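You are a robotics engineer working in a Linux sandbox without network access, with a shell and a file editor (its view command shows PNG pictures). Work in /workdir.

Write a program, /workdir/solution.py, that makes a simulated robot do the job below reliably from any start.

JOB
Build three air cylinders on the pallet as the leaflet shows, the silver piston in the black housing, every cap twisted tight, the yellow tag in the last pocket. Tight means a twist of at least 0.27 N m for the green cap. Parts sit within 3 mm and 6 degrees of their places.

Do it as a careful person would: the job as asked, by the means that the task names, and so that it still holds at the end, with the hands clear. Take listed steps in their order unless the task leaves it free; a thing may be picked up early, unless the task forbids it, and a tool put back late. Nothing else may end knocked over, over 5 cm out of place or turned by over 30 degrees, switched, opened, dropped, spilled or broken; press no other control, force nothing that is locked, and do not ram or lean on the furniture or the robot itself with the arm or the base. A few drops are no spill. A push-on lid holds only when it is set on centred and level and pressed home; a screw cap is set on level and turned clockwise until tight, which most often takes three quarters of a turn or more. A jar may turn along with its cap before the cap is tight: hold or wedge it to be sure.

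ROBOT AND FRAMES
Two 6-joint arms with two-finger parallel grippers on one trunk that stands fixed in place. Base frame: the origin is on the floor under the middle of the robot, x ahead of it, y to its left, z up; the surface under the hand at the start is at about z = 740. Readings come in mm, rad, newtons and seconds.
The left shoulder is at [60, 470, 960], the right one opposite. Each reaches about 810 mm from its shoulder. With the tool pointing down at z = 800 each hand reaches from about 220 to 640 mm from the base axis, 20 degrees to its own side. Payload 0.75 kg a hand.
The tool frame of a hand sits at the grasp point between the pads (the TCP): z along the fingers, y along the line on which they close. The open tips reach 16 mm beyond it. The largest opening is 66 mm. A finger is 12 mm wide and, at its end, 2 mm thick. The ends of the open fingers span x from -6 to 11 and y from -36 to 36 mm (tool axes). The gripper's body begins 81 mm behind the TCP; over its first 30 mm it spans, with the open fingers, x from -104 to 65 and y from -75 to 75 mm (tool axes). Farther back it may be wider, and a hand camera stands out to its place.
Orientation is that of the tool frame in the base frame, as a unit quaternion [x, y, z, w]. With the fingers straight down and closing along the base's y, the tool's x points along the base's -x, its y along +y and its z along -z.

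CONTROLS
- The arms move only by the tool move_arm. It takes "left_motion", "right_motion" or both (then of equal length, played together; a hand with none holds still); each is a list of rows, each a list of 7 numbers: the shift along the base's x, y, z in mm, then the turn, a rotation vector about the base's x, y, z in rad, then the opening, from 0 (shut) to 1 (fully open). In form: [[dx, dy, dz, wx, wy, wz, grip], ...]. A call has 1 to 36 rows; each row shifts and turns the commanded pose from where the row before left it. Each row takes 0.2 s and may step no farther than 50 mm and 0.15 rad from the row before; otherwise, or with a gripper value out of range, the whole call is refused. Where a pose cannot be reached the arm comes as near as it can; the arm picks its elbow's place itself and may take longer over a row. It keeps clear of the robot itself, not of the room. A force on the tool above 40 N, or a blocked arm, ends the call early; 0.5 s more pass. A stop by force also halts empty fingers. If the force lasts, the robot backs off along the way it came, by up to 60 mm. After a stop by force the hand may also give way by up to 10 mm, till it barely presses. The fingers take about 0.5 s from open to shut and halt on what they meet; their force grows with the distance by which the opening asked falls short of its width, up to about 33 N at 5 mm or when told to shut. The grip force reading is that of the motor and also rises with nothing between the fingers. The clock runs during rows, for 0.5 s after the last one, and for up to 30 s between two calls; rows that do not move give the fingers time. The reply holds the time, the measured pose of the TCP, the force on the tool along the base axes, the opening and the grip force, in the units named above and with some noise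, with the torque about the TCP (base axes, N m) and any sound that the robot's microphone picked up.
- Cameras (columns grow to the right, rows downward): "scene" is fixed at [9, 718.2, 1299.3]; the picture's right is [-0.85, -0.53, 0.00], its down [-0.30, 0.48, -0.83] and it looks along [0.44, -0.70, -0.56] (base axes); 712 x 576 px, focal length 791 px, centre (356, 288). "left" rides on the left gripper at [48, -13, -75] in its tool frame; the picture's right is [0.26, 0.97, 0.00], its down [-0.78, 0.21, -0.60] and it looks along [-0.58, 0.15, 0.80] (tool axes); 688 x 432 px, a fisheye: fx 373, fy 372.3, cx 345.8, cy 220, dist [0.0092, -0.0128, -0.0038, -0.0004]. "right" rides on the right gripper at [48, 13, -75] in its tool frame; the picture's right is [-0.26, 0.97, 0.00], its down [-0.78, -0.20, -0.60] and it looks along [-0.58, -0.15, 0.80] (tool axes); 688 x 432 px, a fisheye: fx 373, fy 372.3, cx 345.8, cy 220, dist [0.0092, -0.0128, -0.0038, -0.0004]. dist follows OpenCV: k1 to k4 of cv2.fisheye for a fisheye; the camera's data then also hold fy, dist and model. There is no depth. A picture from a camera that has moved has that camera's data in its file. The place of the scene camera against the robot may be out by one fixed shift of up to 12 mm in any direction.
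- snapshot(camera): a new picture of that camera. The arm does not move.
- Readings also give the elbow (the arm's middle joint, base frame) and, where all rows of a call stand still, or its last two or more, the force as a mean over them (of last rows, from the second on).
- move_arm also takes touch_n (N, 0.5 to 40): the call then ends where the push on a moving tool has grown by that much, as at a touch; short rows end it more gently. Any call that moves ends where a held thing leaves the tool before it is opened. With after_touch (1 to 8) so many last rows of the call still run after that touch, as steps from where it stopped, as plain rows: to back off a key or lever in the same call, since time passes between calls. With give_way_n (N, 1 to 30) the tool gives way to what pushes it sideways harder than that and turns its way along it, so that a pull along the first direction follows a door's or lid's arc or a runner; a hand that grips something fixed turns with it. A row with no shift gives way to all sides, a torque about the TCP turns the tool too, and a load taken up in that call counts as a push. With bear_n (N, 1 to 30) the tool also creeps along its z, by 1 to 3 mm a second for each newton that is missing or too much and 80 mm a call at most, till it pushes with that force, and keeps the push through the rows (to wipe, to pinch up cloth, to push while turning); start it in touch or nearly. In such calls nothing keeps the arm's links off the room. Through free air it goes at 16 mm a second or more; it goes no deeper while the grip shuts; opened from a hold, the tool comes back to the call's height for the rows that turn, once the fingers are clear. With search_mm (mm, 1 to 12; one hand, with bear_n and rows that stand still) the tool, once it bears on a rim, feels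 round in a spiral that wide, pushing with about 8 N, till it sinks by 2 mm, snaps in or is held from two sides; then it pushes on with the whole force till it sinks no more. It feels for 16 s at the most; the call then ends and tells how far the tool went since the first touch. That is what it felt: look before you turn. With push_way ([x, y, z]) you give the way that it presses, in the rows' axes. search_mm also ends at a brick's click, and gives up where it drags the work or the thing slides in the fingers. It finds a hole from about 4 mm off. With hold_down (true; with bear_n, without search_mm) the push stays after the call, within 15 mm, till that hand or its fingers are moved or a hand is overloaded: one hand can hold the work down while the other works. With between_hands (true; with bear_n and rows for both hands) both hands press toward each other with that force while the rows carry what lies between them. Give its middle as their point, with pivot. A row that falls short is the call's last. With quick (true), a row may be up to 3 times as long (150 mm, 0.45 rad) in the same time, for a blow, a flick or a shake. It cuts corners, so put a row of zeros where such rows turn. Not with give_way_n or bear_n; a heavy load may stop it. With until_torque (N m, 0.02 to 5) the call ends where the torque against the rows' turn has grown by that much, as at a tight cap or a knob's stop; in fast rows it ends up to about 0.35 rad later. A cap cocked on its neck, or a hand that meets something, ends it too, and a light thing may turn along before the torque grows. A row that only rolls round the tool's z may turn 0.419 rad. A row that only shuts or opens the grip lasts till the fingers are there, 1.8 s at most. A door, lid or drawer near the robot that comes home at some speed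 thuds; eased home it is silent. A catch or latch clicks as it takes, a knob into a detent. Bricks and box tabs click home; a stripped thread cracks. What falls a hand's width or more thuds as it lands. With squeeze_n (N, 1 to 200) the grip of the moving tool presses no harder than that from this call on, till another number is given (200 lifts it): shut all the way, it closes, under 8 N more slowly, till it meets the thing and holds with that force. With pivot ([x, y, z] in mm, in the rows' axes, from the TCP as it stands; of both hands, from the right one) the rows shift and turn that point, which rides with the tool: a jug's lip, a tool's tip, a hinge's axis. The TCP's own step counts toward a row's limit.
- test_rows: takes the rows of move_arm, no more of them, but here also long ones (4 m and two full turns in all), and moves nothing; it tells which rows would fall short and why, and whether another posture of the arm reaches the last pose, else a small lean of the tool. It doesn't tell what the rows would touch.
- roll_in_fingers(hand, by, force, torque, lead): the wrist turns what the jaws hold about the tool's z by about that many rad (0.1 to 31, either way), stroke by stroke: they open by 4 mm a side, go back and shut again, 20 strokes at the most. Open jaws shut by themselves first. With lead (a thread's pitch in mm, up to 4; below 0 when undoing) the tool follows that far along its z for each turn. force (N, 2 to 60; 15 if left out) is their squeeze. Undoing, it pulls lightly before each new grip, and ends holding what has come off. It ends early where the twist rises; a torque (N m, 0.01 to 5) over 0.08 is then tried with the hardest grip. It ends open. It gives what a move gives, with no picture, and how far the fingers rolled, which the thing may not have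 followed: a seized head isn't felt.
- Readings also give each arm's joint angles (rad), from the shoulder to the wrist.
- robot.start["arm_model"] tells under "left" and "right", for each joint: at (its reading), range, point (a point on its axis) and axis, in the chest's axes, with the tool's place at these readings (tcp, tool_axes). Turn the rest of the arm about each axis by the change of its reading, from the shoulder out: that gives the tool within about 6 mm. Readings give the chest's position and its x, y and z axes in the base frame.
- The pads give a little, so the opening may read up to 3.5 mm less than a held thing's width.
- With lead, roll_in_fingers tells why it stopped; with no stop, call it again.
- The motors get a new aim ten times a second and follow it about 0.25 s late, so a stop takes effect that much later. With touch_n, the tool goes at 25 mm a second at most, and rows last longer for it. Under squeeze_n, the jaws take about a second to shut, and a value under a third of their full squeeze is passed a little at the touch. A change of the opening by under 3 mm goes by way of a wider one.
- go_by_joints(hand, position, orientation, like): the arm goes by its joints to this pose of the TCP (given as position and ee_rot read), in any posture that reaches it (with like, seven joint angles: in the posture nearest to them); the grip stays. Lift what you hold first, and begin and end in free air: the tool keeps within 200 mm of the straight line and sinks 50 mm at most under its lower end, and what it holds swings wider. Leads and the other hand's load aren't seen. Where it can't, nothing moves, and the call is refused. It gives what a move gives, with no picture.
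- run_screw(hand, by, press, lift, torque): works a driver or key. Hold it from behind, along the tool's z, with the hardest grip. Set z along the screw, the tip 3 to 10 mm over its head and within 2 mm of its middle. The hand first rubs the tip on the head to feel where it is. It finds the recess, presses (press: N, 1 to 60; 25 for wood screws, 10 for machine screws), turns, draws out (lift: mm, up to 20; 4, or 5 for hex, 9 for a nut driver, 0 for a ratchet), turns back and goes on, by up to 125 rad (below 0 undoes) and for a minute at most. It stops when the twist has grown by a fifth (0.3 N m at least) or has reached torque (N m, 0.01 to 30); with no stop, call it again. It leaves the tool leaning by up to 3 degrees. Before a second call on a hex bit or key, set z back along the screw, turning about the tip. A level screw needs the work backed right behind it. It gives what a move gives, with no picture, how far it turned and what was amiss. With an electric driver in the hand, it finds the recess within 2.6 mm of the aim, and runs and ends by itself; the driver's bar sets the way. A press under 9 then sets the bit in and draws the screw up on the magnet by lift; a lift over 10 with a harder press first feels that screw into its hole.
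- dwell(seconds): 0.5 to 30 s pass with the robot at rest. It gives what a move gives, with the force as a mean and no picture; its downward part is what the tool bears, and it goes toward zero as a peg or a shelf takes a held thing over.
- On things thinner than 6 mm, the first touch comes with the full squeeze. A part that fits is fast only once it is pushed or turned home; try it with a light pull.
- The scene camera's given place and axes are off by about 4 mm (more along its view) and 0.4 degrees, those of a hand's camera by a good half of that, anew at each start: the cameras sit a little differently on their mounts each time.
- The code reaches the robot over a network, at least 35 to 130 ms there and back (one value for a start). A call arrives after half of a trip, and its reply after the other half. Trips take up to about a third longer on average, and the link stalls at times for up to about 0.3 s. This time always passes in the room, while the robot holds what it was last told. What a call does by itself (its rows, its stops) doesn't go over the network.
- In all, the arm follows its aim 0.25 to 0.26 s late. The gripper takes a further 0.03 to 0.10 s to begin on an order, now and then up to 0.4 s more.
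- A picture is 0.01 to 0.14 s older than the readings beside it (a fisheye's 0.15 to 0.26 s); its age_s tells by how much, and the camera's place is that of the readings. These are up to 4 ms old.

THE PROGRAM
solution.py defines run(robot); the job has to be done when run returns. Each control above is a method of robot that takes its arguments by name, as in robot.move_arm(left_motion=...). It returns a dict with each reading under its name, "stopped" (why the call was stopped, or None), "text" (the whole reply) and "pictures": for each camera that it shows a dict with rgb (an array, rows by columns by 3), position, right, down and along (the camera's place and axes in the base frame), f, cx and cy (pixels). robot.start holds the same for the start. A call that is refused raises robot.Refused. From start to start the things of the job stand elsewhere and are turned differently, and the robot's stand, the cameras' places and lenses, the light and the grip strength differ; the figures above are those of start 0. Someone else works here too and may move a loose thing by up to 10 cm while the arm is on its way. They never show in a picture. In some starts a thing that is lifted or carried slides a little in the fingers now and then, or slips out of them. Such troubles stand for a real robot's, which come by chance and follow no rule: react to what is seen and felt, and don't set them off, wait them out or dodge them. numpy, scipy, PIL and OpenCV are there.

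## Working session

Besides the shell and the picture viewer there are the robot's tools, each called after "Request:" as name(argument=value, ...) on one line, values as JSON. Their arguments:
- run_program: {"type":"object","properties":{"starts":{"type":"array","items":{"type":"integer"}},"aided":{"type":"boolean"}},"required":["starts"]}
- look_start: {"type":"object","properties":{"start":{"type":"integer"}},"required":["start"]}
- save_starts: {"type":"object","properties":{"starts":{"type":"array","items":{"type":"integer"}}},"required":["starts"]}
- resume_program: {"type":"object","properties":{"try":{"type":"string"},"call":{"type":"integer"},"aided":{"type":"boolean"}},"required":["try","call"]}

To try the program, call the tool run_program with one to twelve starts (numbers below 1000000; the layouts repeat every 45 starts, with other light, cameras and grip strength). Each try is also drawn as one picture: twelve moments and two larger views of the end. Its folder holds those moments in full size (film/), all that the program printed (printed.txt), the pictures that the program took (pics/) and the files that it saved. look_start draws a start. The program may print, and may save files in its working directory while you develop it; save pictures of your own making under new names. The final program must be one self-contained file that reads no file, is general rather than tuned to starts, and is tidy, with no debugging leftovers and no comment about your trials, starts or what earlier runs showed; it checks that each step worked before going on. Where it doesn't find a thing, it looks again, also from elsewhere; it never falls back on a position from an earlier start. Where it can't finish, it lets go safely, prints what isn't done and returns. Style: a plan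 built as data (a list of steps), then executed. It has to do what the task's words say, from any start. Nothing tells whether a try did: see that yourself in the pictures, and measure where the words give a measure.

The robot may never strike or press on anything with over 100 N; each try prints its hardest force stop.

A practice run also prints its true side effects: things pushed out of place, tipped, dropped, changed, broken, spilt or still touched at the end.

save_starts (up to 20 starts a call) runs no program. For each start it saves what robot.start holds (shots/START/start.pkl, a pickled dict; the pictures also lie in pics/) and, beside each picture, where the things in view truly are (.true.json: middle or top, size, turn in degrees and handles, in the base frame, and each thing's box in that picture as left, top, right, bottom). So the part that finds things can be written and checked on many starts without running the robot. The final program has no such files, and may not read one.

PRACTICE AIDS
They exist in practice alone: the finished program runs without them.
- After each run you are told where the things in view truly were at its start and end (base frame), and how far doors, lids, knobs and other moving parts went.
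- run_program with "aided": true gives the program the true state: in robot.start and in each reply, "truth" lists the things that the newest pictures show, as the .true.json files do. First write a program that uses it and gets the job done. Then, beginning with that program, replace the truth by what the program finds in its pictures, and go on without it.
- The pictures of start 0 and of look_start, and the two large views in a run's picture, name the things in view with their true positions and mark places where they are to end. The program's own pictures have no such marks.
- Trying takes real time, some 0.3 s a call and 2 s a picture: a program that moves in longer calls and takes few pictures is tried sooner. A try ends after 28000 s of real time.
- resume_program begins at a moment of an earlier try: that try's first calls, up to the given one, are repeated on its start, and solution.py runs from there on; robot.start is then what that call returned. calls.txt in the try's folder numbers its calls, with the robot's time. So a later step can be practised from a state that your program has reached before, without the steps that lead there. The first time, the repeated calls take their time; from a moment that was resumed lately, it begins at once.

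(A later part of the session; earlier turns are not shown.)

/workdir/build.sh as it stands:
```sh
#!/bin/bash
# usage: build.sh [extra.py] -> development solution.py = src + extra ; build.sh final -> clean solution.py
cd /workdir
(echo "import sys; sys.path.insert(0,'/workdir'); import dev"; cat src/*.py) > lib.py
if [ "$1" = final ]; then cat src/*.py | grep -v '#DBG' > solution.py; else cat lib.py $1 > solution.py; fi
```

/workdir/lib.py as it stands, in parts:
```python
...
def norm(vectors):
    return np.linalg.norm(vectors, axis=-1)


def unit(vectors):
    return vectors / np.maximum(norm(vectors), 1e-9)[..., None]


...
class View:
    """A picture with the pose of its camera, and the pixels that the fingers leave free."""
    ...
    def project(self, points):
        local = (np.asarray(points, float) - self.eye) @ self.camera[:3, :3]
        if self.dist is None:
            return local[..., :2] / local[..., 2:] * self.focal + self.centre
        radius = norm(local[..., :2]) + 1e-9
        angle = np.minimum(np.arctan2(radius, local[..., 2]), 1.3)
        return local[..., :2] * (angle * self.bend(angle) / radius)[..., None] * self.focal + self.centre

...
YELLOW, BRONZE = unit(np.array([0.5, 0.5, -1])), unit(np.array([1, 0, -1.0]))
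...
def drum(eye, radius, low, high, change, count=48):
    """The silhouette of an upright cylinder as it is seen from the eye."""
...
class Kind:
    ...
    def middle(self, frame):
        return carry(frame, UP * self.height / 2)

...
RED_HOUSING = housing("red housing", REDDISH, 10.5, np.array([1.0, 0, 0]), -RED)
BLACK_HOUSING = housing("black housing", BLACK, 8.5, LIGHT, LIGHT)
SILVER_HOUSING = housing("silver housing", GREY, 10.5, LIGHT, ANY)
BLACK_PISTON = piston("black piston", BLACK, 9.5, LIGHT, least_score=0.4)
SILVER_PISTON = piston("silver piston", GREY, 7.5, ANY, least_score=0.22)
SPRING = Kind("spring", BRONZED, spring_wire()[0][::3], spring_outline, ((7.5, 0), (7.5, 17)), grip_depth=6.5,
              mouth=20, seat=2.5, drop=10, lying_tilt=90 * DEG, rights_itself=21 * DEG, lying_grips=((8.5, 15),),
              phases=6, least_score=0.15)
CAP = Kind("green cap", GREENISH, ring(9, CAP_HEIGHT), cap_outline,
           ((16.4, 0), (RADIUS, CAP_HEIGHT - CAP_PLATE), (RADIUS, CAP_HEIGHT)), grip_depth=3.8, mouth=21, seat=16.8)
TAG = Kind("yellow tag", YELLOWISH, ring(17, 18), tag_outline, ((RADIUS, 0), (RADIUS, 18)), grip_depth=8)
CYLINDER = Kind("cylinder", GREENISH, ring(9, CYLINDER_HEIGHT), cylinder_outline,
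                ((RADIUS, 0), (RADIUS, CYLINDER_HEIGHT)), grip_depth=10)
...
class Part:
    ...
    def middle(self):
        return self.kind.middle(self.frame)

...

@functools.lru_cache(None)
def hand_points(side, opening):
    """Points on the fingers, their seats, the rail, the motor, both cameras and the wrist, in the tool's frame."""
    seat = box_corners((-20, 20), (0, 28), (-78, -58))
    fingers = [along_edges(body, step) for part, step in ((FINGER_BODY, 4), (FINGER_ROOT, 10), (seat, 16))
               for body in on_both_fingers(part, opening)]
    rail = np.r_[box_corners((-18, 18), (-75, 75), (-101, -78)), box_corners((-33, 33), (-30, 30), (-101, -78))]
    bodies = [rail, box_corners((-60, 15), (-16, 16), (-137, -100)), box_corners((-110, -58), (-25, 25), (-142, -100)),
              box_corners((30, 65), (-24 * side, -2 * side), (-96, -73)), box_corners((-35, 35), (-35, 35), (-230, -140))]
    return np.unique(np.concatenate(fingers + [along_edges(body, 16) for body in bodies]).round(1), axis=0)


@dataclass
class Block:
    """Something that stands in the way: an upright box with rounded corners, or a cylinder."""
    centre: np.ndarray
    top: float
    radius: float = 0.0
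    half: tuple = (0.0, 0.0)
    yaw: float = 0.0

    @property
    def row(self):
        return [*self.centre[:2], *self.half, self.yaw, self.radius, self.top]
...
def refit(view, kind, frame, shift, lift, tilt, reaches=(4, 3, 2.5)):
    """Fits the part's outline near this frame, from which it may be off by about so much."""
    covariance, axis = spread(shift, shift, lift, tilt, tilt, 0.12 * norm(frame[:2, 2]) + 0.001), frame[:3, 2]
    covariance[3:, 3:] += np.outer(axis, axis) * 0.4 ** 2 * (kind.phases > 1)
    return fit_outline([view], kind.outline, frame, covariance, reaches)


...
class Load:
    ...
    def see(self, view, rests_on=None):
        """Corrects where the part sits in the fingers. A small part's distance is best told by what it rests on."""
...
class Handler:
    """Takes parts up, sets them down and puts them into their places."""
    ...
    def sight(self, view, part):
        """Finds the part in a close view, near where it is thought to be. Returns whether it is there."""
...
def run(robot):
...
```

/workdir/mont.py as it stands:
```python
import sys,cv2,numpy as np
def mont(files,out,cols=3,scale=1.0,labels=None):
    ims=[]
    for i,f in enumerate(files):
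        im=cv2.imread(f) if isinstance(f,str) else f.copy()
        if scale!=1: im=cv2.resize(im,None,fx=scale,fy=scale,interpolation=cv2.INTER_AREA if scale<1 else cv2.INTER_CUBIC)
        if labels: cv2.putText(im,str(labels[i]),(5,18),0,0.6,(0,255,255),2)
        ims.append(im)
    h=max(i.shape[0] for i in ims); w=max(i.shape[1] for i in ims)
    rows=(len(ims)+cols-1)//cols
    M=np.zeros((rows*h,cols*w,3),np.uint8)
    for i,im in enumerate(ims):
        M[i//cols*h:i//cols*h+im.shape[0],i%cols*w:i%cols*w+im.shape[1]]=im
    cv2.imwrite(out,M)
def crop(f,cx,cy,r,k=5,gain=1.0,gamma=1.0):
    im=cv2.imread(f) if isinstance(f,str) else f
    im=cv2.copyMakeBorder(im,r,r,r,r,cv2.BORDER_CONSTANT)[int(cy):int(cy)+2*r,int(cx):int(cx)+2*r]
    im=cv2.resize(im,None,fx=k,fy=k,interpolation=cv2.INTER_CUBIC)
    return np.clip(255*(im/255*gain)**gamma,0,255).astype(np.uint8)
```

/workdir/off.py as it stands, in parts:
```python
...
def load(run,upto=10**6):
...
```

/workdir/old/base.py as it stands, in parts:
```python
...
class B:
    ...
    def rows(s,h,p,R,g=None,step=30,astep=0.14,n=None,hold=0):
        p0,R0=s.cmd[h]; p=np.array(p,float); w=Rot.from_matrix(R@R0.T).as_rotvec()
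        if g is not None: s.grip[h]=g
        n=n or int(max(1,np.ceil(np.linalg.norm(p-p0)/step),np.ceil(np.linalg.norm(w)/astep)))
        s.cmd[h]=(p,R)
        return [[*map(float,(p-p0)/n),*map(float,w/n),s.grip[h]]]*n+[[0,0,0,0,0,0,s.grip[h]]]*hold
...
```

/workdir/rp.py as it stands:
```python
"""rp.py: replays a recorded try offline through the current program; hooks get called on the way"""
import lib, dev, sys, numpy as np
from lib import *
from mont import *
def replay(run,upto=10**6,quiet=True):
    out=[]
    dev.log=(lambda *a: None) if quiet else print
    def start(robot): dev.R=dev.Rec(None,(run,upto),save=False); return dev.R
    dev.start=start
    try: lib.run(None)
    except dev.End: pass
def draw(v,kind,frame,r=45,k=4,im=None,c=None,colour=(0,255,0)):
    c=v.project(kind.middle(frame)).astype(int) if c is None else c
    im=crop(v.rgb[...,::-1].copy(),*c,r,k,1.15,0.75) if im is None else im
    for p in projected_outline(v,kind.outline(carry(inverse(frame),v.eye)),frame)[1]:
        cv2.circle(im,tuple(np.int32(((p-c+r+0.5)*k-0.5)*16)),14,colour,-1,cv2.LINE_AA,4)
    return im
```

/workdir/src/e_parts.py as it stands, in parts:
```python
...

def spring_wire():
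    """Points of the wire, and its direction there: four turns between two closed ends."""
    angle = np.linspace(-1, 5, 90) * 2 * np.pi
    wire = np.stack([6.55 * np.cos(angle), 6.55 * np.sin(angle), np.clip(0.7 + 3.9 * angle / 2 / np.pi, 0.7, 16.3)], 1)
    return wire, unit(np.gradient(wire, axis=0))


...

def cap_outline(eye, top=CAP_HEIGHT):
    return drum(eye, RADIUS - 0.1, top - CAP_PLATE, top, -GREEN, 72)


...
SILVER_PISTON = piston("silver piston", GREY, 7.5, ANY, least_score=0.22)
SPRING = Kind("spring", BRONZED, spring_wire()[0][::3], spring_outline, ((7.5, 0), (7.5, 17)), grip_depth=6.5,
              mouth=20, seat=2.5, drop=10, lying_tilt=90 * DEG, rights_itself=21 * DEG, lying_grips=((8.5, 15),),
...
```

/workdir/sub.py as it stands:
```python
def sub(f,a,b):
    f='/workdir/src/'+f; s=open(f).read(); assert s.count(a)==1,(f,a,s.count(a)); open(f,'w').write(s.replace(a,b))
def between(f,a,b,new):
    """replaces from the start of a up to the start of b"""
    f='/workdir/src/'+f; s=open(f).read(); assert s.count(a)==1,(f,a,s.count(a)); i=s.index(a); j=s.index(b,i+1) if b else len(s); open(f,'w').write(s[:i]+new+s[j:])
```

Request:
run_program(starts=[11,2,6], aided=true)

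```text
start 11: the program ran to its end; ended at 318 s after 191 calls; force stops 0; side effects: none; picture: runs/032_start11/film.png
truly, at the start (base frame, mm): assembly pallet middle [430.0, 10.0, 757.0], turned -90.0 degrees; red housing middle [329.0, -8.0, 752.0], turned 13.0 degrees; black piston middle [387.0, -200.0, 750.0], turned 124.0 degrees; bronze spring middle [541.0, 112.0, 748.0], turned 105.0 degrees; black housing middle [229.0, -65.0, 752.0], turned -88.0 degrees; silver piston middle [456.0, -130.0, 764.0], turned 48.0 degrees; bronze spring middle [562.0, -35.0, 748.0], turned 103.0 degrees; silver housing middle [265.0, 58.0, 752.0], turned -74.0 degrees; black piston middle [525.0, -48.0, 750.0], turned -96.0 degrees; bronze spring middle [306.0, 112.0, 748.0], turned 174.0 degrees; yellow data tag middle [253.0, 171.0, 749.0], turned -92.0 degrees; green cap middle [329.0, 176.0, 765.0], turned -86.0 degrees; green cap middle [401.0, 181.0, 765.0], turned -86.0 degrees; green cap middle [473.0, 187.0, 765.0], turned -86.0 degrees; cap holder middle [401.0, 181.0, 752.0], turned -86.0 degrees; red t-shirt middle [483.0, 368.0, 764.0]
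truly, at the end (base frame, mm): assembly pallet middle [430.0, 10.0, 757.0], turned -90.0 degrees; red housing middle [466.0, 68.0, 783.0], turned -137.0 degrees; black piston middle [466.0, 68.0, 784.0], turned 77.0 degrees; bronze spring middle [541.0, 112.0, 748.0], turned 105.0 degrees; black housing middle [465.0, -50.0, 783.0], turned 92.0 degrees; bronze spring middle [562.0, -35.0, 748.0], turned 103.0 degrees; silver housing middle [395.0, -50.0, 783.0], turned -74.0 degrees; bronze spring middle [306.0, 112.0, 748.0], turned 174.0 degrees; yellow data tag middle [253.0, 171.0, 749.0], turned -92.0 degrees; green cap middle [329.0, 176.0, 765.0], turned -86.0 degrees; green cap middle [401.0, 181.0, 765.0], turned -86.0 degrees; green cap middle [473.0, 187.0, 765.0], turned -86.0 degrees; cap holder middle [401.0, 181.0, 752.0], turned -86.0 degrees; piston holder middle [406.0, -139.0, 750.0], turned -92.0 degrees; red t-shirt middle [483.0, 368.0, 764.0]; leaflet middle [740.0, 48.0, 873.0], turned -95.0 degrees
not done: the spring is no longer under the hand

start 2: the program ran to its end; ended at 641 s after 398 calls; force stops 0; side effects: ac spring0 is still touched; picture: runs/032_start2/film.png
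truly, at the start (base frame, mm): assembly pallet middle [425.0, 19.0, 757.0], turned -18.0 degrees; red housing middle [264.0, 2.0, 752.0], turned -120.0 degrees; black piston middle [277.0, -186.0, 750.0], turned 125.0 degrees; bronze spring middle [305.0, -137.0, 762.0], turned -84.0 degrees; black housing middle [243.0, -71.0, 752.0], turned -82.0 degrees; silver piston middle [324.0, -106.0, 750.0], turned 20.0 degrees; bronze spring middle [457.0, -198.0, 748.0], turned -18.0 degrees; silver housing middle [409.0, 240.0, 752.0], turned 172.0 degrees; black piston middle [266.0, 108.0, 750.0], turned -23.0 degrees; bronze spring middle [273.0, 69.0, 748.0], turned 26.0 degrees; yellow data tag middle [204.0, 130.0, 749.0], turned -96.0 degrees; green cap middle [323.0, 158.0, 765.0], turned -91.0 degrees; green cap middle [395.0, 157.0, 765.0], turned -91.0 degrees; green cap middle [467.0, 155.0, 765.0], turned -91.0 degrees; piston holder middle [340.0, -145.0, 750.0], turned -90.0 degrees; cap holder middle [395.0, 157.0, 752.0], turned -91.0 degrees
truly, at the end (base frame, mm): assembly pallet middle [425.0, 19.0, 757.0], turned -18.0 degrees; red housing middle [380.0, 70.0, 783.0], turned -121.0 degrees; black piston middle [470.0, -33.0, 784.0], turned -43.0 degrees; bronze spring middle [468.0, -34.0, 795.0], turned 7.0 degrees; black housing middle [493.0, 34.0, 783.0], turned -8.0 degrees; silver piston middle [493.0, 34.0, 784.0], turned 13.0 degrees; bronze spring middle [494.0, 35.0, 786.0], turned -83.0 degrees; silver housing middle [471.0, -33.0, 783.0], turned 49.0 degrees; black piston middle [379.0, 71.0, 784.0], turned -23.0 degrees; bronze spring middle [379.0, 71.0, 786.0], turned 27.0 degrees; yellow data tag middle [204.0, 130.0, 749.0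], turned -96.0 degrees; green cap middle [323.0, 158.0, 765.0], turned -91.0 degrees; green cap middle [395.0, 157.0, 765.0], turned -91.0 degrees; green cap middle [467.0, 155.0, 765.0], turned -91.0 degrees; piston holder middle [340.0, -145.0, 750.0], turned -90.0 degrees; cap holder middle [395.0, 157.0, 752.0], turned -91.0 degrees
not done: the spring does not go in

start 6: the program ran to its end; ended at 305 s after 171 calls; force stops 0; side effects: none; picture: runs/032_start6/film.png
truly, at the start (base frame, mm): assembly pallet middle [474.0, -2.0, 757.0], turned 141.0 degrees; red housing middle [302.0, 65.0, 752.0], turned 179.0 degrees; black piston middle [297.0, -190.0, 764.0], turned -13.0 degrees; bronze spring middle [566.0, -133.0, 748.0], turned -162.0 degrees; black housing middle [291.0, -64.0, 752.0], turned -1.0 degrees; silver piston middle [386.0, -205.0, 750.0], turned 31.0 degrees; bronze spring middle [544.0, 124.0, 748.0], turned 14.0 degrees; silver housing middle [412.0, 250.0, 752.0], turned -12.0 degrees; black piston middle [478.0, -187.0, 764.0], turned 116.0 degrees; bronze spring middle [370.0, -168.0, 762.0], turned -128.0 degrees; yellow data tag middle [330.0, 245.0, 749.0], turned -114.0 degrees; green cap middle [328.0, 159.0, 765.0], turned -91.0 degrees; green cap middle [400.0, 158.0, 765.0], turned -91.0 degrees; green cap middle [472.0, 156.0, 765.0], turned -91.0 degrees; cap holder middle [400.0, 158.0, 752.0], turned -91.0 degrees; piston holder middle [389.0, -172.0, 750.0], turned -90.0 degrees
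truly, at the end (base frame, mm): assembly pallet middle [473.0, -3.0, 757.0], turned 141.0 degrees; red housing middle [497.0, -68.0, 783.0], turned -165.0 degrees; black piston middle [297.0, -190.0, 764.0], turned -13.0 degrees; bronze spring middle [566.0, -133.0, 748.0], turned -162.0 degrees; black housing middle [405.0, 7.0, 783.0], turned 14.0 degrees; silver piston middle [386.0, -205.0, 750.0], turned 31.0 degrees; bronze spring middle [544.0, 124.0, 748.0], turned 14.0 degrees; silver housing middle [448.0, 62.0, 783.0], turned 153.0 degrees; black piston middle [497.0, -68.0, 784.0], turned 146.0 degrees; bronze spring middle [370.0, -168.0, 762.0], turned -128.0 degrees; yellow data tag middle [330.0, 245.0, 749.0], turned -114.0 degrees; green cap middle [328.0, 159.0, 765.0], turned -91.0 degrees; green cap middle [400.0, 158.0, 765.0], turned -91.0 degrees; green cap middle [472.0, 156.0, 765.0], turned -91.0 degrees; cap holder middle [400.0, 158.0, 752.0], turned -91.0 degrees; piston holder middle [389.0, -172.0, 750.0], turned -90.0 degrees
not done: there is no way to take the silver piston
```

```bash
cd /workdir; cat > lg.sh <<'E'
#!/bin/bash
# lg.sh run pattern [lines]: the log from the first line that matches
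awk -v p="$2" '$0~p{f=1} f' runs/$1/log.txt | sed -e 's/array(//g; s/np.float64//g; s/  */ /g; s/\[ /[/g; s/ \]/]/g; s/bronze //g' | cut -c1-${W:-170} | head -${3:-1000}
E
chmod +x lg.sh; ./lg.sh 032_start11 "black piston .back"; echo; ./lg.sh 032_start2 "black piston .back" | grep -v "refine\|ledges\|pick error\|pocket"
```

```text
===== fit the black piston (back left pocket) call 102 sim 187 real 334
102 plan black piston 4.4 right [105. 30. 60. 30.] None
 sight black piston 0.76 ([384.34, -198.23, 750.5]), [0. , -0.81, 0.]), 0) black piston [387, -200, 750] y124.0 t0
 refine 39 47 [-0.21 0.52 0.02 0. -0. -0.] [384.13 -197.71 750.52]
 refine 34 49 [0.14 -0.15 0.08 0.02 0. 0.] [384.27 -197.86 750.6]
109 pick error [-0.34 0.28 -1.03] opening 22.1
110 shut 6.4 [14.01 -0.08 27.96]
 pocket None 136 157 [2.26 1.13 -0.93] [427.33 12.05 269.97]
 held black piston 31 32 [-0.27 -0.28 0.04 0.03 -0.84 -0.03] [13.74 -0.35 28.]
 lined True [0.06 -0. 0.]
 sunk [0.64 0.34 1.12] [-0.1 0. 4.1]
119 pushed black piston depth 9.0 [3.01 2.73 1.01] [-0.9 -1.4 7.7] tips 11.4
 pocket None 93 132 [1.64 0.49 -0.49] [427.33 12.05 269.97]
 held black piston 29 32 [0.12 -0.01 0.6 0.05 1.18 -0.01] [13.87 -0.36 28.6]
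 lined True [-0.06 -0.55 0.]
 sunk [-0.52 -0.25 -0.32] [-9.9 -12.5 4.5]
126 pushed black piston depth 9.5 [0.07 0.85 -8.01] [1. 3.4 2.6] tips 3.0
132 check black piston None 156 194 [0.87 -0.21 -0.26 -0.26 0.12 -0.] red housing [466, 68, 783] y-137.0 t0 | black piston [466, 68, 784] y77.0 t0
 ledges 3 0.59
===== fit the silver piston (back right pocket) call 132 sim 230 real 394
132 plan silver piston 1.1 right [45. 10. 45. 10.] None
 sight silver piston 0.48 ([453.57, -128.07, 764.5]), [0.81, 0. , 0.]), 0) silver piston [456, -130, 764] y48.0 t0
 refine 39 86 [-0.04 0.22 0.02 -0. -0.02 -0.] [453.53 -127.85 764.52]
 refine 41 87 [-0. -0.14 -0. 0.01 -0.02 -0.] [453.53 -127.99 764.51]
139 pick error [-0.15 0.24 -0.86] opening 17.1
140 shut 6.4 [7.23 -0.05 29.59]
 pocket (50, 50) 109 177 [0.74 0.66 -0.21] [427.41 11.69 269.99]
 held silver piston 33 53 [-0.5 -0.23 0.06 0.14 0.39 -0.02] [6.73 -0.28 29.66]
 lined True [-0.21 0.17 0.]
 sunk [-0.03 0.03 -3.12] [-2. -2.7 2.9]
152 pushed silver piston depth 9.0 [-0.51 -0.3 -9.8] [-0.6 -1.4 2.5] tips 0.8
158 check silver piston (60, 60) 134 194 [0.34 0.23 -1.06 -0.3 0.01 -0.] black housing [465, -50, 783] y92.0 t0 | silver piston [465, -50, 784] y47.0 t0
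 ledges 114 0.78
===== fit the black piston (front right pocket) call 158 sim 267 real 440
158 plan black piston 4.2 right [-0. 20. -0. 20.] None
 sight black piston 0.74 ([521.9 , -45.87, 750.5]), [-0.81, 0. , 0.]), 0) black piston [525, -48, 750] y-96.0 t0
 refine 35 44 [-0.04 0.12 -0.02 -0.01 0. -0.] [521.86 -45.75 750.48]
 refine 27 46 [0.9 0.11 0.05 -0.01 -0.01 0.] [522.76 -45.64 750.53]
165 pick error [1.09 1.48 2.64] opening 18.7
169 pick error [-0.12 0.41 0.26]
170 shut 6.6 [11.25 0.07 29.65]
 pocket None 118 139 [-0.17 -0.43 -1.16] [427.49 11.75 269.91]
 held black piston 27 28 [-0.2 -0.2 0.07 0.6 0.14 -0.23] [11.04 -0.13 29.72]
 lined True [-0.48 -0.51 0.]
 sunk [-1.29 -1.83 -3.74] [-3. -3.8 2.3]
180 pushed black piston depth 9.6 [-1.36 -1.13 -8.49] [0.1 2.1 3.8] tips 2.6
186 check black piston (57, 57) 120 158 [-0.48 -0.71 -0.03 -0.04 0.77 -0.] silver housing [395, -50, 783] y-74.0 t0 | black piston [395, -50, 784] y-97.0 t0
 ledges 66 0.94
===== fit the spring (back left pocket) call 186 sim 306 real 497
186 plan spring 0.4 left [-15. 0. -165. 0.] None
 sight spring 0.35 ([303.41, 113.59, 748.5]), [-0.14, -0.82, 0.]), 0) spring [306, 112, 748] y174.0 t0
 refine 64 180 [-0.11 0. -0.02 -0. -0.01 -0.43] [303.29 113.59 748.48]
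 refine 52 180 [-0.08 -0.76 -0.01 0.01 -0.01 6.96] [303.22 112.83 748.47]
GAVE UP the spring is no longer under the hand

131 plan black piston 1.0 left [-75. 0. -75. 0.] None
 sight black piston 0.76 ([266.44, 104.31, 750.5]), [0. , -1.62, 0.]), 0) black piston [266, 108, 750] y-23.0 t0
139 shut 6.8 [4.05 0.02 29.97]
 held black piston 17 20 [-0.22 0.17 -0.01 0.11 0.03 0.] [3.83 0.19 29.96]
 lined True [-0.32 0.43 -0.]
 sunk [-0.47 0.29 -1.57] [0.9 -2.2 3.1]
146 pushed black piston depth 9.8 [0.47 -0.71 -8.79] [1.9 -2. 2.9] tips 2.6
152 check black piston (62, 62) 166 194 [-0.56 -0.6 -0.57 0.32 0.04 0.] red housing [379, 71, 783] y-120.0 t0 | black piston [380, 70, 784] y-24.0 t0
152 plan silver piston 2.8 left [-75. 20. -60. 20.] None
 sight silver piston 0.51 ([321.49, -111.31, 750.5]), [0. , -2.44, 0.]), 0) silver piston [324, -106, 750] y20.0 t0
154 plan silver piston 3.0 left [-90. 30. -90. 30.] None
 sight silver piston 0.57 ([320.67, -111.34, 750.5]), [-0.81, 0. , 0.03]), 0) silver piston [324, -106, 750] y20.0 t0
162 shut 6.9 [16.65 0.14 29.44]
 held silver piston 46 76 [1.31 0.01 -0.77 -0.08 -0.96 0.06] [17.96 0.15 28.67]
 lined True [0.01 0.11 0.]
 sunk [1.3 -0.62 1.21] [-7.7 7. 5.5]
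169 pushed silver piston depth 11.6 [4.7 -4.44 0.74] [-3.7 3.9 11.3] tips 13.9
 held silver piston 37 76 [-0.25 0.2 0.92 -0.24 -0.79 0.15] [17.71 0.35 29.59]
 lined True [-0.16 -0.24 0.]
 sunk [0.37 -1.17 0.44] [-11.3 8.6 6.5]
177 pushed silver piston depth 12.2 [4.18 -4.86 0.39] [-8.3 8.1 11.5] tips 14.2
 held silver piston 39 77 [-0.24 -0.23 0.35 0.34 -0.44 -0.2] [17.46 0.12 29.94]
 lined True [0.1 0.1 0.]
 sunk [0.45 -0.1 -0.11] [-5.5 5.2 5.5]
182 pushed silver piston depth 12.4 [0.75 -2.02 -12.6] [-0.7 0.5 2.5] tips 1.3
188 check silver piston (56, 69) 132 188 [0.41 -0.64 -0.2 1.02 0.62 -0.] black housing [494, 34, 783] y-7.0 t0 | silver piston [493, 34, 784] y14.0 t0
188 plan black piston 1.7 right [75. -10. -90. -10.] None
 sight black piston 0.76 ([274.62, -188.63, 750.5]), [1.62, 0.81, 0.]), 0) black piston [277, -186, 750] y125.0 t0
199 shut 6.6 [0.16 0.05 30.92]
 held black piston 15 15 [-0.2 -0.14 -0.04 0.03 0.02 0.01] [-0.04 -0.09 30.89]
 lined True [0.11 -0.1 0.]
 sunk [0.03 0.02 -1.18] [0.6 1.9 2.7]
207 pushed black piston depth 10.3 [-0.21 0.33 -8.86] [1.3 1.9 2.5] tips 2.9
213 check black piston (59, 78) 88 150 [-1.43 0.13 -0.81 0.2 -0.74 -0.] black piston [470, -32, 784] y-41.0 t0 | silver housing [470, -33, 783] y51.0 t0
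213 plan spring 0.2 left [-15. 0. -15. 0.] None
 sight spring 0.32 ([273.26, 64.9 , 748.5]), [1.2 , -1.66, 0.]), 0) spring [273, 69, 748] y26.0 t0
loose 
 spring [302.44 -140.81 762.5] tilt 0 0.78 
 spring [452.04 -203.04 748.5] tilt 0 0.66 
 spring [272.08 66. 748.5] tilt 0 0.48
238 plan spring 0.3 left [-0. 0. -0. 0.] None
 sight spring 0.34 ([272.86, 64.91, 748.5]), [0.78, -1.09, 0.]), 0) spring [273, 69, 748] y26.0 t0
loose 
 spring [302.4 -140.4 762.5] tilt 0 0.78 
 spring [456.41 -202.09 748.5] tilt 0 0.48 
 spring [273. 66. 748.5] tilt 0 0.30
262 plan spring 0.3 left [-0. 0. -0. 0.] None
 sight spring 0.33 ([273. , 65.46, 748.5]), [0. , -0.54, 0.]), 0) spring [273, 69, 748] y26.0 t0
loose 
 spring [303.41 -140.05 762.5] tilt 0 0.85 
 spring [454.79 -204. 748.5] tilt 0 0.61 
 spring [274.5 65.45 748.5] tilt 0 0.17
286 plan spring 0.3 left [-0. 0. -0. 0.] None
 sight spring 0.35 ([273.41, 64.91, 748.5]), [-1.09, -0.54, 0.]), 0) spring [273, 69, 748] y26.0 t0
297 shut 13.3 [4.37 -0.07 27.93]
 held spring 31 98 [-0.69 0. -0.01 0.1 0.43 -5.68] [3.69 -0.07 27.92]
 lined True [-0.13 0.09 0.]
 sunk [-2.08 2.67 -6.51] [-7.6 9.7 1.2]
305 pushed spring depth 8.7 [-1.26 1.52 -6.88] [0.2 -1.2 3.] tips 3.4
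311 check spring (46, 48) 171 194 [-0.78 -0.47 -0.51 -0.13 -0.12 0.] red housing [380, 70, 783] y-121.0 t0 | black piston [379, 71, 784] y-23.0 t0 | spring [379, 71, 786]
311 plan spring 3.3 right [120. 30. 60. 30.] None
 sight spring 0.44 ([454.88, -202.88, 748.5]), [0.09, 1.12, 0.]), 0) spring [457, -198, 748] y-18.0 t0
321 shut 13.7 [12.12 -0.06 24.73]
 held spring 50 130 [-0.82 -0.05 0.42 1.79 -0.65 2.32] [11.3 -0.11 25.15]
 lined True [-0.03 -0.02 0.]
 sunk [-0.69 0.14 -2.46] [0.9 1.8 3.1]
332 pushed spring depth 6.3 [-0. 1.02 -4.86] [1.9 1.3 3.2] tips 2.9
338 check spring None 105 194 [1.73 3.2 -0.38 -0.84 -0.17 -0.] black housing [493, 34, 783] y-8.0 t0 | silver piston [493, 34, 784] y13.0 t0 | spring [494, 35, 786] y-83.
338 plan spring 3.2 right [90. -20. 180. -20.] None
 sight spring 0.61 ([303.47, -140.49, 762.5]), [0.06, -0.45, 0.]), 0) spring [305, -137, 762] y-84.0 t0
346 shut 13.9 [-2.23 -0.02 24.7]
 held spring 36 91 [0.06 -0.4 0.01 0.84 -0.61 -0.13] [-2.17 -0.42 24.71]
 lined True [-0.16 -0.47 0.]
 sunk [-1.03 -0.43 -2.74] [-0.5 -0.1 2.7]
355 pushed spring depth 5.4 [-0.55 0.73 -3.77] [1.8 1.5 2.2] tips 3.1
 held spring 37 87 [0.91 0.38 -2.31 0.79 -0.17 -0.46] [-1.26 -0.04 22.4]
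 lined False [0.31 -0.05 0.]
 sunk [0.09 0.09 -2.54] [-0.6 -1.6 3.]
367 pushed spring depth 2.9 [-0.42 -0.28 -2.56] [-5.5 -7.9 -0.7] tips 1.8
 held spring 32 86 [1. 0.32 -2.27 -5.36 -0.38 14.34] [-0.26 0.28 20.14]
 lined True [0.27 -0.1 0.]
 sunk [-0.39 0.09 -1.66] [-3.3 -5.1 5.]
372 pushed spring depth 0.4 [-0.29 0.29 -1.37] [9.7 14. -3.4] tips 0.5
 held spring 33 86 [0.35 0.11 -0.61 -6.28 -0.08 15.69] [0.09 0.39 19.53]
 lined True [0.04 -0.07 0.]
 sunk [-0.03 0.39 -1.5] [-0.7 0.7 3.]
380 pushed spring depth -0.3 [-0.08 0.36 -1.52] [8.3 10.5 -5.5] tips -0.3
 held spring 30 84 [0.65 0.38 -1.76 -4.16 -0.51 10.17] [0.74 0.77 17.77]
 lined True [-0.11 0.29 0.]
 sunk [1.07 1.79 1.6] [-2. -2.8 6.1]
386 pushed spring depth -2.2 [1.12 1.55 2.] [0.2 1.2 -2.7] tips 1.3
 held spring 40 88 [-0.66 -0.27 1.9 -3.22 0.25 7.64] [0.07 0.49 19.67]
 lined False [-0.45 -0.74 0.]
 sunk [-0.37 0.31 -0.49] [1. 5.2 6.3]
398 pushed spring depth -0.2 [-0.85 -0.19 -0.21] [1.2 3.2 -2.6] tips 1.2
GAVE UP the spring does not go in
```

```bash
cd /workdir; cat >> rp.py <<'E'
import pickle,glob
KIND={k.name:k for k in(RED_HOUSING,BLACK_HOUSING,SILVER_HOUSING,BLACK_PISTON,SILVER_PISTON,CAP,SPRING,TAG,CYLINDER)}
def kept(pattern,tag=None,kind=None):
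    for f in sorted(glob.glob(f'/workdir/runs/{pattern}/kept.pkl')):
        fh=open(f,'rb')
        while True:
            try: t,n,d,k,truth=pickle.load(fh)
            except EOFError: break
            if (tag and t not in tag) or (kind and k.get('kind') not in kind): continue
            rgb=cv2.imdecode(d['rgb'],1); c=d['camera']
            v=View(dict(rgb=rgb,right=c[:3,0],down=c[:3,1],along=c[:3,2],position=c[:3,3],f=d['focal'][0],fy=d['focal'][1],cx=d['centre'][0],cy=d['centre'][1],dist=d['dist']))
            v.free=np.unpackbits(d['free']).reshape(rgb.shape[:2]).astype(bool); v.tool=d['tool']; v.n=n; v.run=f.split('/')[-2]; v.tag=t; v.truth=truth; v.k=k
            yield v
E
cat > t3.py <<'E'
from rp import *
ims=[];L=[]
for v in kept('032*',['sight','held'],['spring']):
    if v.n in(240,264) or 370<v.n: continue
    f=v.k['frame']
    if v.tag=='sight':
        p=Part(SPRING,f,v.k['level']); dev.log=lambda *a:0; dev.near=lambda *a:0; dev.keep=lambda *a,**k:0; Handler(None).sight(v,p); f=p.frame
    else: f=refit(v,SPRING,f,1.2,.2,.025,(8,5,3,2.5)).frame
    c=v.project(SPRING.middle(f)).astype(int); r=40
    ims+=[crop(v.rgb[...,::-1].copy(),*c,r,4,1.1,0.8),draw(v,SPRING,f,r,4)]; L+=[f'{v.run[9:]} {v.n}','']
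mont(ims,'v/a.png',4,1,L)
E
python t3.py
```

```text
(no output)
```

View /workdir/v/a.png

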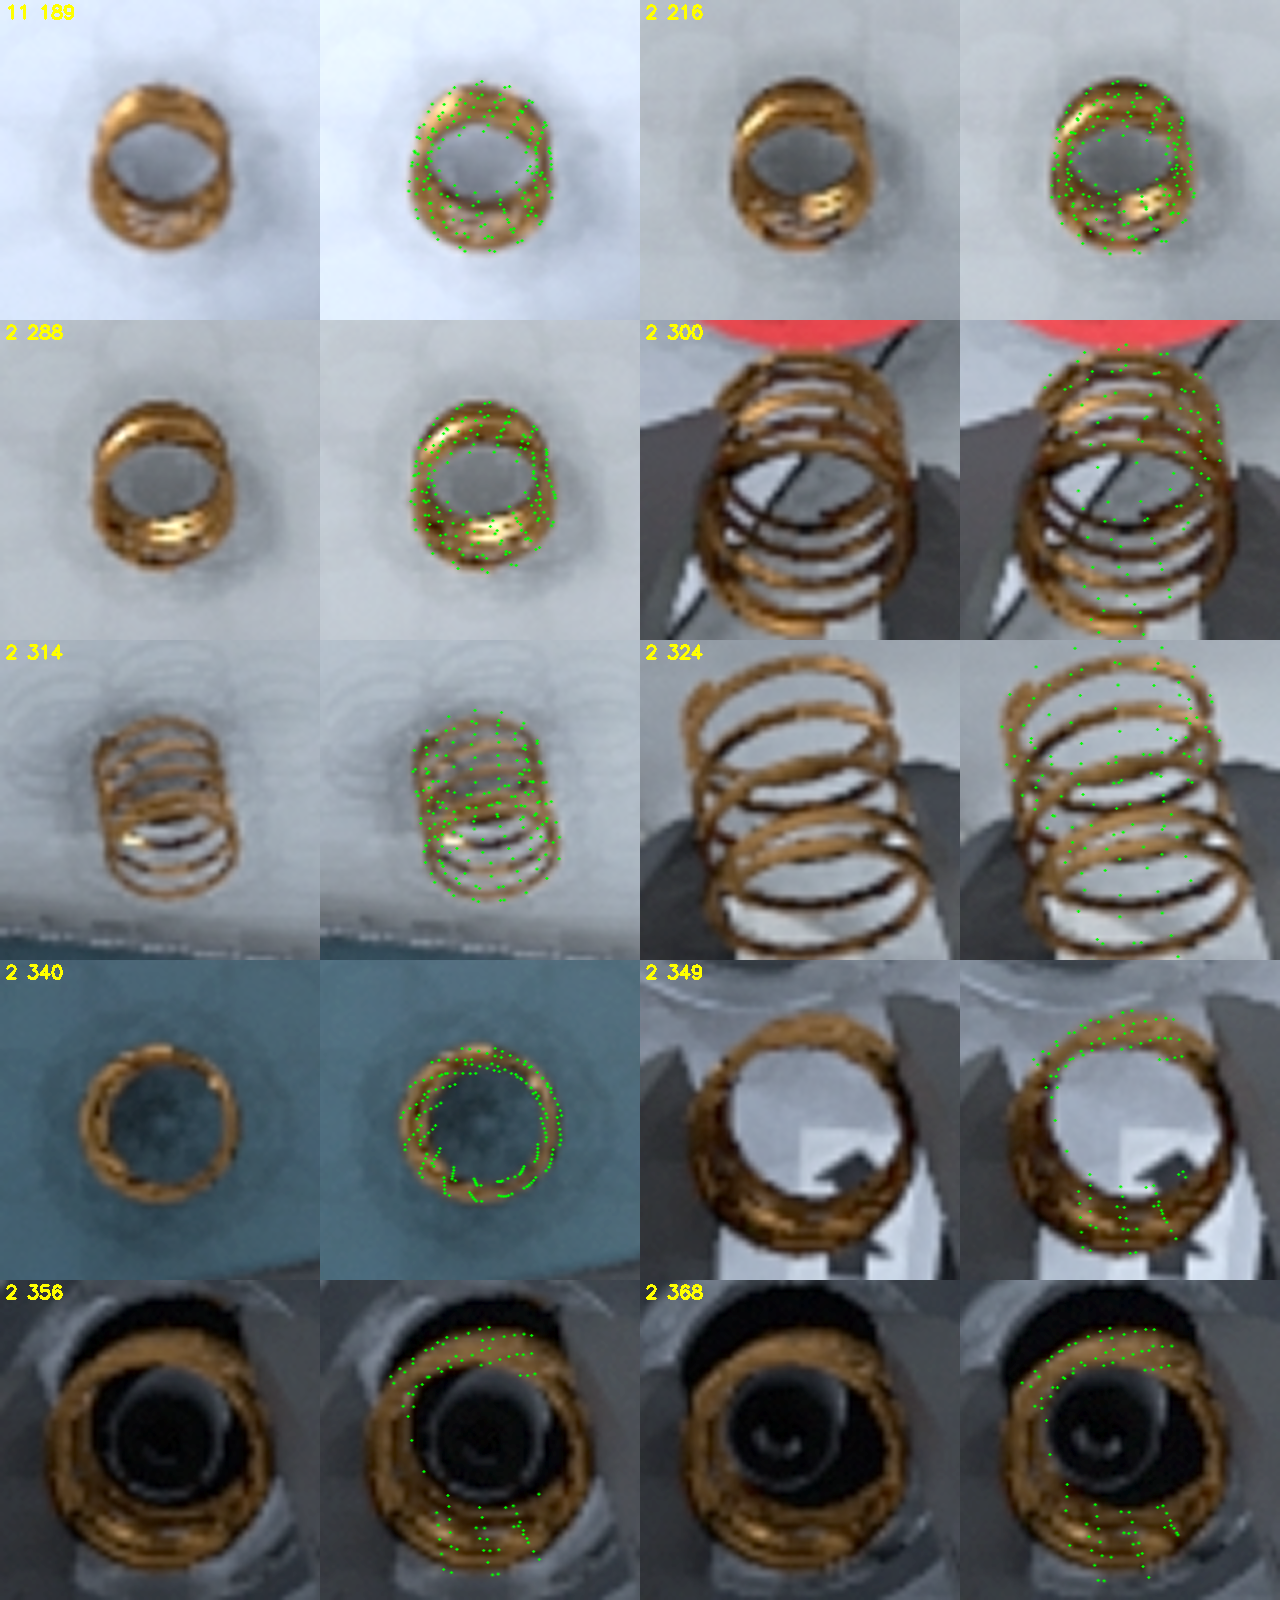

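```bash
cd /workdir; python - <<'E'
from sub import *
between('e_parts.py','def spring_wire','def cap_outline','''@functools.lru_cache(None)
def spring_wire():
    """Points of the wire, and its direction there: four turns between two closed ends."""
    angle = np.linspace(-1, 5, 270) * 2 * np.pi
    wire = np.stack([SR * np.cos(angle), SR * np.sin(angle), np.clip(0.7 + SP * angle / 2 / np.pi, 0.7, 0.7 + 4 * SP)], 1)
    return wire, unit(np.gradient(wire, axis=0))


SR, SP, SW = 6.55, 3.9, 0.75
def spring_outline(eye):
    """The edges of the wire where no other turn covers them, or the silhouette from where it is too fine to see."""
    if norm(eye) > 195:
        return drum(eye, 7.2, 0.5, 16.5, -BRONZE, 30)
    whole = spring_wire()[0]
    wire, along = (rows[::2] for rows in spring_wire())
    across = unit(np.cross(along, eye - wire))
    edges = np.concatenate([np.stack([wire + SW * side * across, along, side * across, 0 * wire - BRONZE], 1)
                            for side in (1, -1)])
    nearest = (unit(edges[:, 0] + 0.5 * edges[:, 2] - eye) @ unit(whole - eye).T).max(1)
    return edges[np.arccos(np.minimum(nearest, 1)) * norm(eye - whole.mean(0)) > SW + 0.35]


''')
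sub('e_parts.py','spring_wire()[0][::3]','spring_wire()[0][::9]')
E
./build.sh; cat > t3.py <<'E'
from rp import *
import time
dev.log=lambda *a:0; dev.near=lambda *a:0; dev.keep=lambda *a,**k:0
S=[]
for v in kept('032*',['sight','held'],['spring']):
    if v.n in(240,264) or 360<v.n: continue
    f=v.k['frame']; t0=time.time()
    if v.tag=='sight':
        p=Part(SPRING,f,v.k['level'],0); Handler(None).sight(v,p); f=p.frame; print(v.n,'score %.2f'%p.score,'%.1fs'%(time.time()-t0))
    S.append((v,f))
for sr,sp,sw in itertools.product((6.4,6.55,6.7),(3.8,3.9,4.0),(0.55,0.65,0.75)):
    lib.SR,lib.SP,lib.SW=sr,sp,sw; lib.spring_wire.cache_clear()
    F=[refit(v,SPRING,f,1.2,.2,.025,(8,5,3,2.5)) for v,f in S]
    print(sr,sp,sw,'%.3f'%np.mean([f.share for f in F]),[f'{f.matched}/{f.shown}' for f in F] if sp==3.9 else '')
E
python t3.py
```

```text
189 score 0.73 0.9s
216 score 0.73 1.0s
288 score 0.73 1.0s
314 score 0.68 1.0s
340 score 0.75 1.0s
6.4 3.8 0.55 0.540 
6.4 3.8 0.65 0.595 
6.4 3.8 0.75 0.606 
6.4 3.9 0.55 0.560 ['32/65', '38/64', '32/63', '17/36', '75/114', '38/86', '49/112', '25/44', '40/46']
6.4 3.9 0.65 0.609 ['36/63', '39/62', '35/67', '15/28', '76/106', '35/83', '75/122', '24/45', '43/46']
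6.4 3.9 0.75 0.617 ['41/63', '39/61', '33/64', '14/28', '69/94', '32/75', '90/133', '22/43', '43/48']
6.4 4.0 0.55 0.585 
6.4 4.0 0.65 0.621 
6.4 4.0 0.75 0.609 
6.55 3.8 0.55 0.674 
6.55 3.8 0.65 0.737 
6.55 3.8 0.75 0.712 
6.55 3.9 0.55 0.694 ['52/67', '51/63', '47/66', '21/36', '98/116', '42/87', '69/109', '28/43', '34/45']
6.55 3.9 0.65 0.738 ['58/67', '52/64', '53/68', '16/28', '85/104', '47/86', '85/116', '31/46', '37/44']
6.55 3.9 0.75 0.726 ['58/67', '50/65', '52/66', '13/28', '76/93', '41/82', '105/125', '27/45', '39/44']
6.55 4.0 0.55 0.710 
6.55 4.0 0.65 0.727 
6.55 4.0 0.75 0.708 
6.7 3.8 0.55 0.776 
6.7 3.8 0.65 0.801 
6.7 3.8 0.75 0.751 
6.7 3.9 0.55 0.774 ['63/65', '63/67', '57/63', '20/36', '109/120', '45/88', '96/116', '33/45', '26/42']
6.7 3.9 0.65 0.802 ['63/66', '64/68', '61/64', '15/26', '96/108', '44/83', '117/122', '32/44', '26/38']
6.7 3.9 0.75 0.745 ['62/68', '56/64', '59/64', '13/27', '76/99', '36/80', '128/137', '29/45', '28/39']
6.7 4.0 0.55 0.781 
6.7 4.0 0.65 0.801 
6.7 4.0 0.75 0.731 
```

```bash
cd /workdir && ls && wc -l src/* && cat build.sh dev.py
```

```text
__pycache__
build.sh
dev.py
exp.py
exp10.py
exp14.py
exp16.py
exp17.py
exp24.py
exp25.py
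exp26.py
exp28.py
head71.py
lay.py
lg.sh
lib.py
mont.py
off.py
old
pair.py
pair2.py
pair3.py
pair4.py
pair5.py
pics
replay.py
rp.py
runs
shapefit.py
shots
show.py
solution.py
src
src_old1
src_old2
start0
stiff.py
sub.py
t.py
t2.py
t3.py
tickets
top.py
truth.py
v
  112 src/a_geometry.py
  239 src/b_view.py
  272 src/c_arm.py
  165 src/d_pallet.py
  208 src/e_parts.py
   53 src/f_room.py
   79 src/g_survey.py
  252 src/h_bench.py
  169 src/i_planner.py
  230 src/j_handling.py
  107 src/k_twist.py
  106 src/l_job.py
 1992 total
#!/bin/bash
# usage: build.sh [extra.py] -> development solution.py = src + extra ; build.sh final -> clean solution.py
cd /workdir
(echo "import sys; sys.path.insert(0,'/workdir'); import dev"; cat src/*.py) > lib.py
if [ "$1" = final ]; then cat src/*.py | grep -v '#DBG' > solution.py; else cat lib.py $1 > solution.py; fi
"""development harness: records calls, can fast-forward through a recorded try"""
import pickle, glob, os, sys, time, numpy as np, cv2
np.set_printoptions(precision=2,suppress=True,linewidth=200)
_log=None
def log(*a):
    global _log
    if _log is None: _log=open('log.txt','w')
    print(*a,file=_log,flush=True)
def pack(r):
    r=dict(r); r.pop('text',None) if not r.get('stopped') else None
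    if r.get('pictures'): r['pictures']={k:{**p,'rgb':cv2.imencode('.png',np.asarray(p['rgb']))[1]} for k,p in r['pictures'].items()}
    return r
def unpack(r):
    r=dict(r); r.setdefault('text','')
    if r.get('pictures'): r['pictures']={k:{**p,'rgb':cv2.imdecode(p['rgb'],1)} for k,p in r['pictures'].items()}
    return r
def records(run):
    out=[]; f=open(f'/workdir/runs/{run}/rec.pkl','rb')
    while True:
        try: out.append(pickle.load(f))
        except Exception: return out
class End(BaseException): pass
class Rec:
    class Refused(Exception): pass
    def __init__(s,robot,replay=None,save=True):
        s.spent={}; s.robot=robot; s.n=0; s.f=open('rec.pkl','wb') if save else None; s.old=[]
        if robot is not None: s.Refused=robot.Refused
        if replay: s.old=records(replay[0])[:replay[1]+1]; s.start=unpack(s.old[0][2])
        else: s.start=robot.start
        s.last=s.start; s.truth=s.start.get('truth'); s.put('start',{},s.start)
    def put(s,n,k,r):
        if s.f: pickle.dump((n,k,pack(r)),s.f); s.f.flush()
    def __getattr__(s,name):
        def call(**k):
            s.n+=1
            if s.n<len(s.old):
                if s.old[s.n][0]!=name: log('REPLAY MISMATCH',s.n,name,s.old[s.n][0]); raise End()
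                r=unpack(s.old[s.n][2]); k=s.old[s.n][1]
            elif s.robot is None: raise End()
            else:
                t0=time.time(); r=getattr(s.robot,name)(**k); s.spent[name]=s.spent.get(name,0)+time.time()-t0
            s.put(name,k,r); s.truth=r.get('truth',s.truth)
            if 'time' in r: s.last=r
            return r
        return call
def ticket(tag):
    """a different small number for each try that runs with this tag"""
    os.makedirs('/workdir/tickets',exist_ok=True)
    for i in range(1000):
        try: os.close(os.open(f'/workdir/tickets/{tag}_{i}',os.O_CREAT|os.O_EXCL)); return i
        except FileExistsError: pass
STEPS,LAG=24,0.075
R=None; T0=time.time()
def start(robot):
    global R,T0
    T0=time.time(); rp=None
    if os.path.exists('/workdir/replay.txt'): a=open('/workdir/replay.txt').read().split(); rp=(a[0],int(a[1]))
    R=Rec(robot,rp); return R
def n(): return R.n
def clock(): return 'call %d sim %.0f real %.0f'%(R.n,R.last['time'],time.time()-T0)
def sound():
    t=R.last.get('text',''); return [l for l in t.split('\n') if 'sound' in l.lower() or 'heard' in l.lower()] or ''
def near(p,r=25):
    return ' | '.join('%s %s y%s t%s'%(t['name'],[int(x) for x in t['centre']],t.get('yaw'),t.get('tilt')) for t in (R.truth or []) if np.linalg.norm(np.subtract(t['centre'],p))<r and 'holder' not in t['name'])
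PEEK=True
def peek(arm):
    if PEEK: R.snapshot(camera=arm.name)
def keep(tag,view,**k):
    """saves a view with its context for offline work"""
    import copy
    v=copy.copy(view); d={a:getattr(v,a) for a in('camera','focal','centre','dist')}; d['rgb']=cv2.imencode('.png',v.rgb)[1]; d['free']=np.packbits(v.free)
    d['tool']=v.camera@np.linalg.inv(v.arm.mount); d['arm']=v.arm.name
    with open('kept.pkl','ab') as f: pickle.dump((tag,R.n,d,k,R.truth),f)
```

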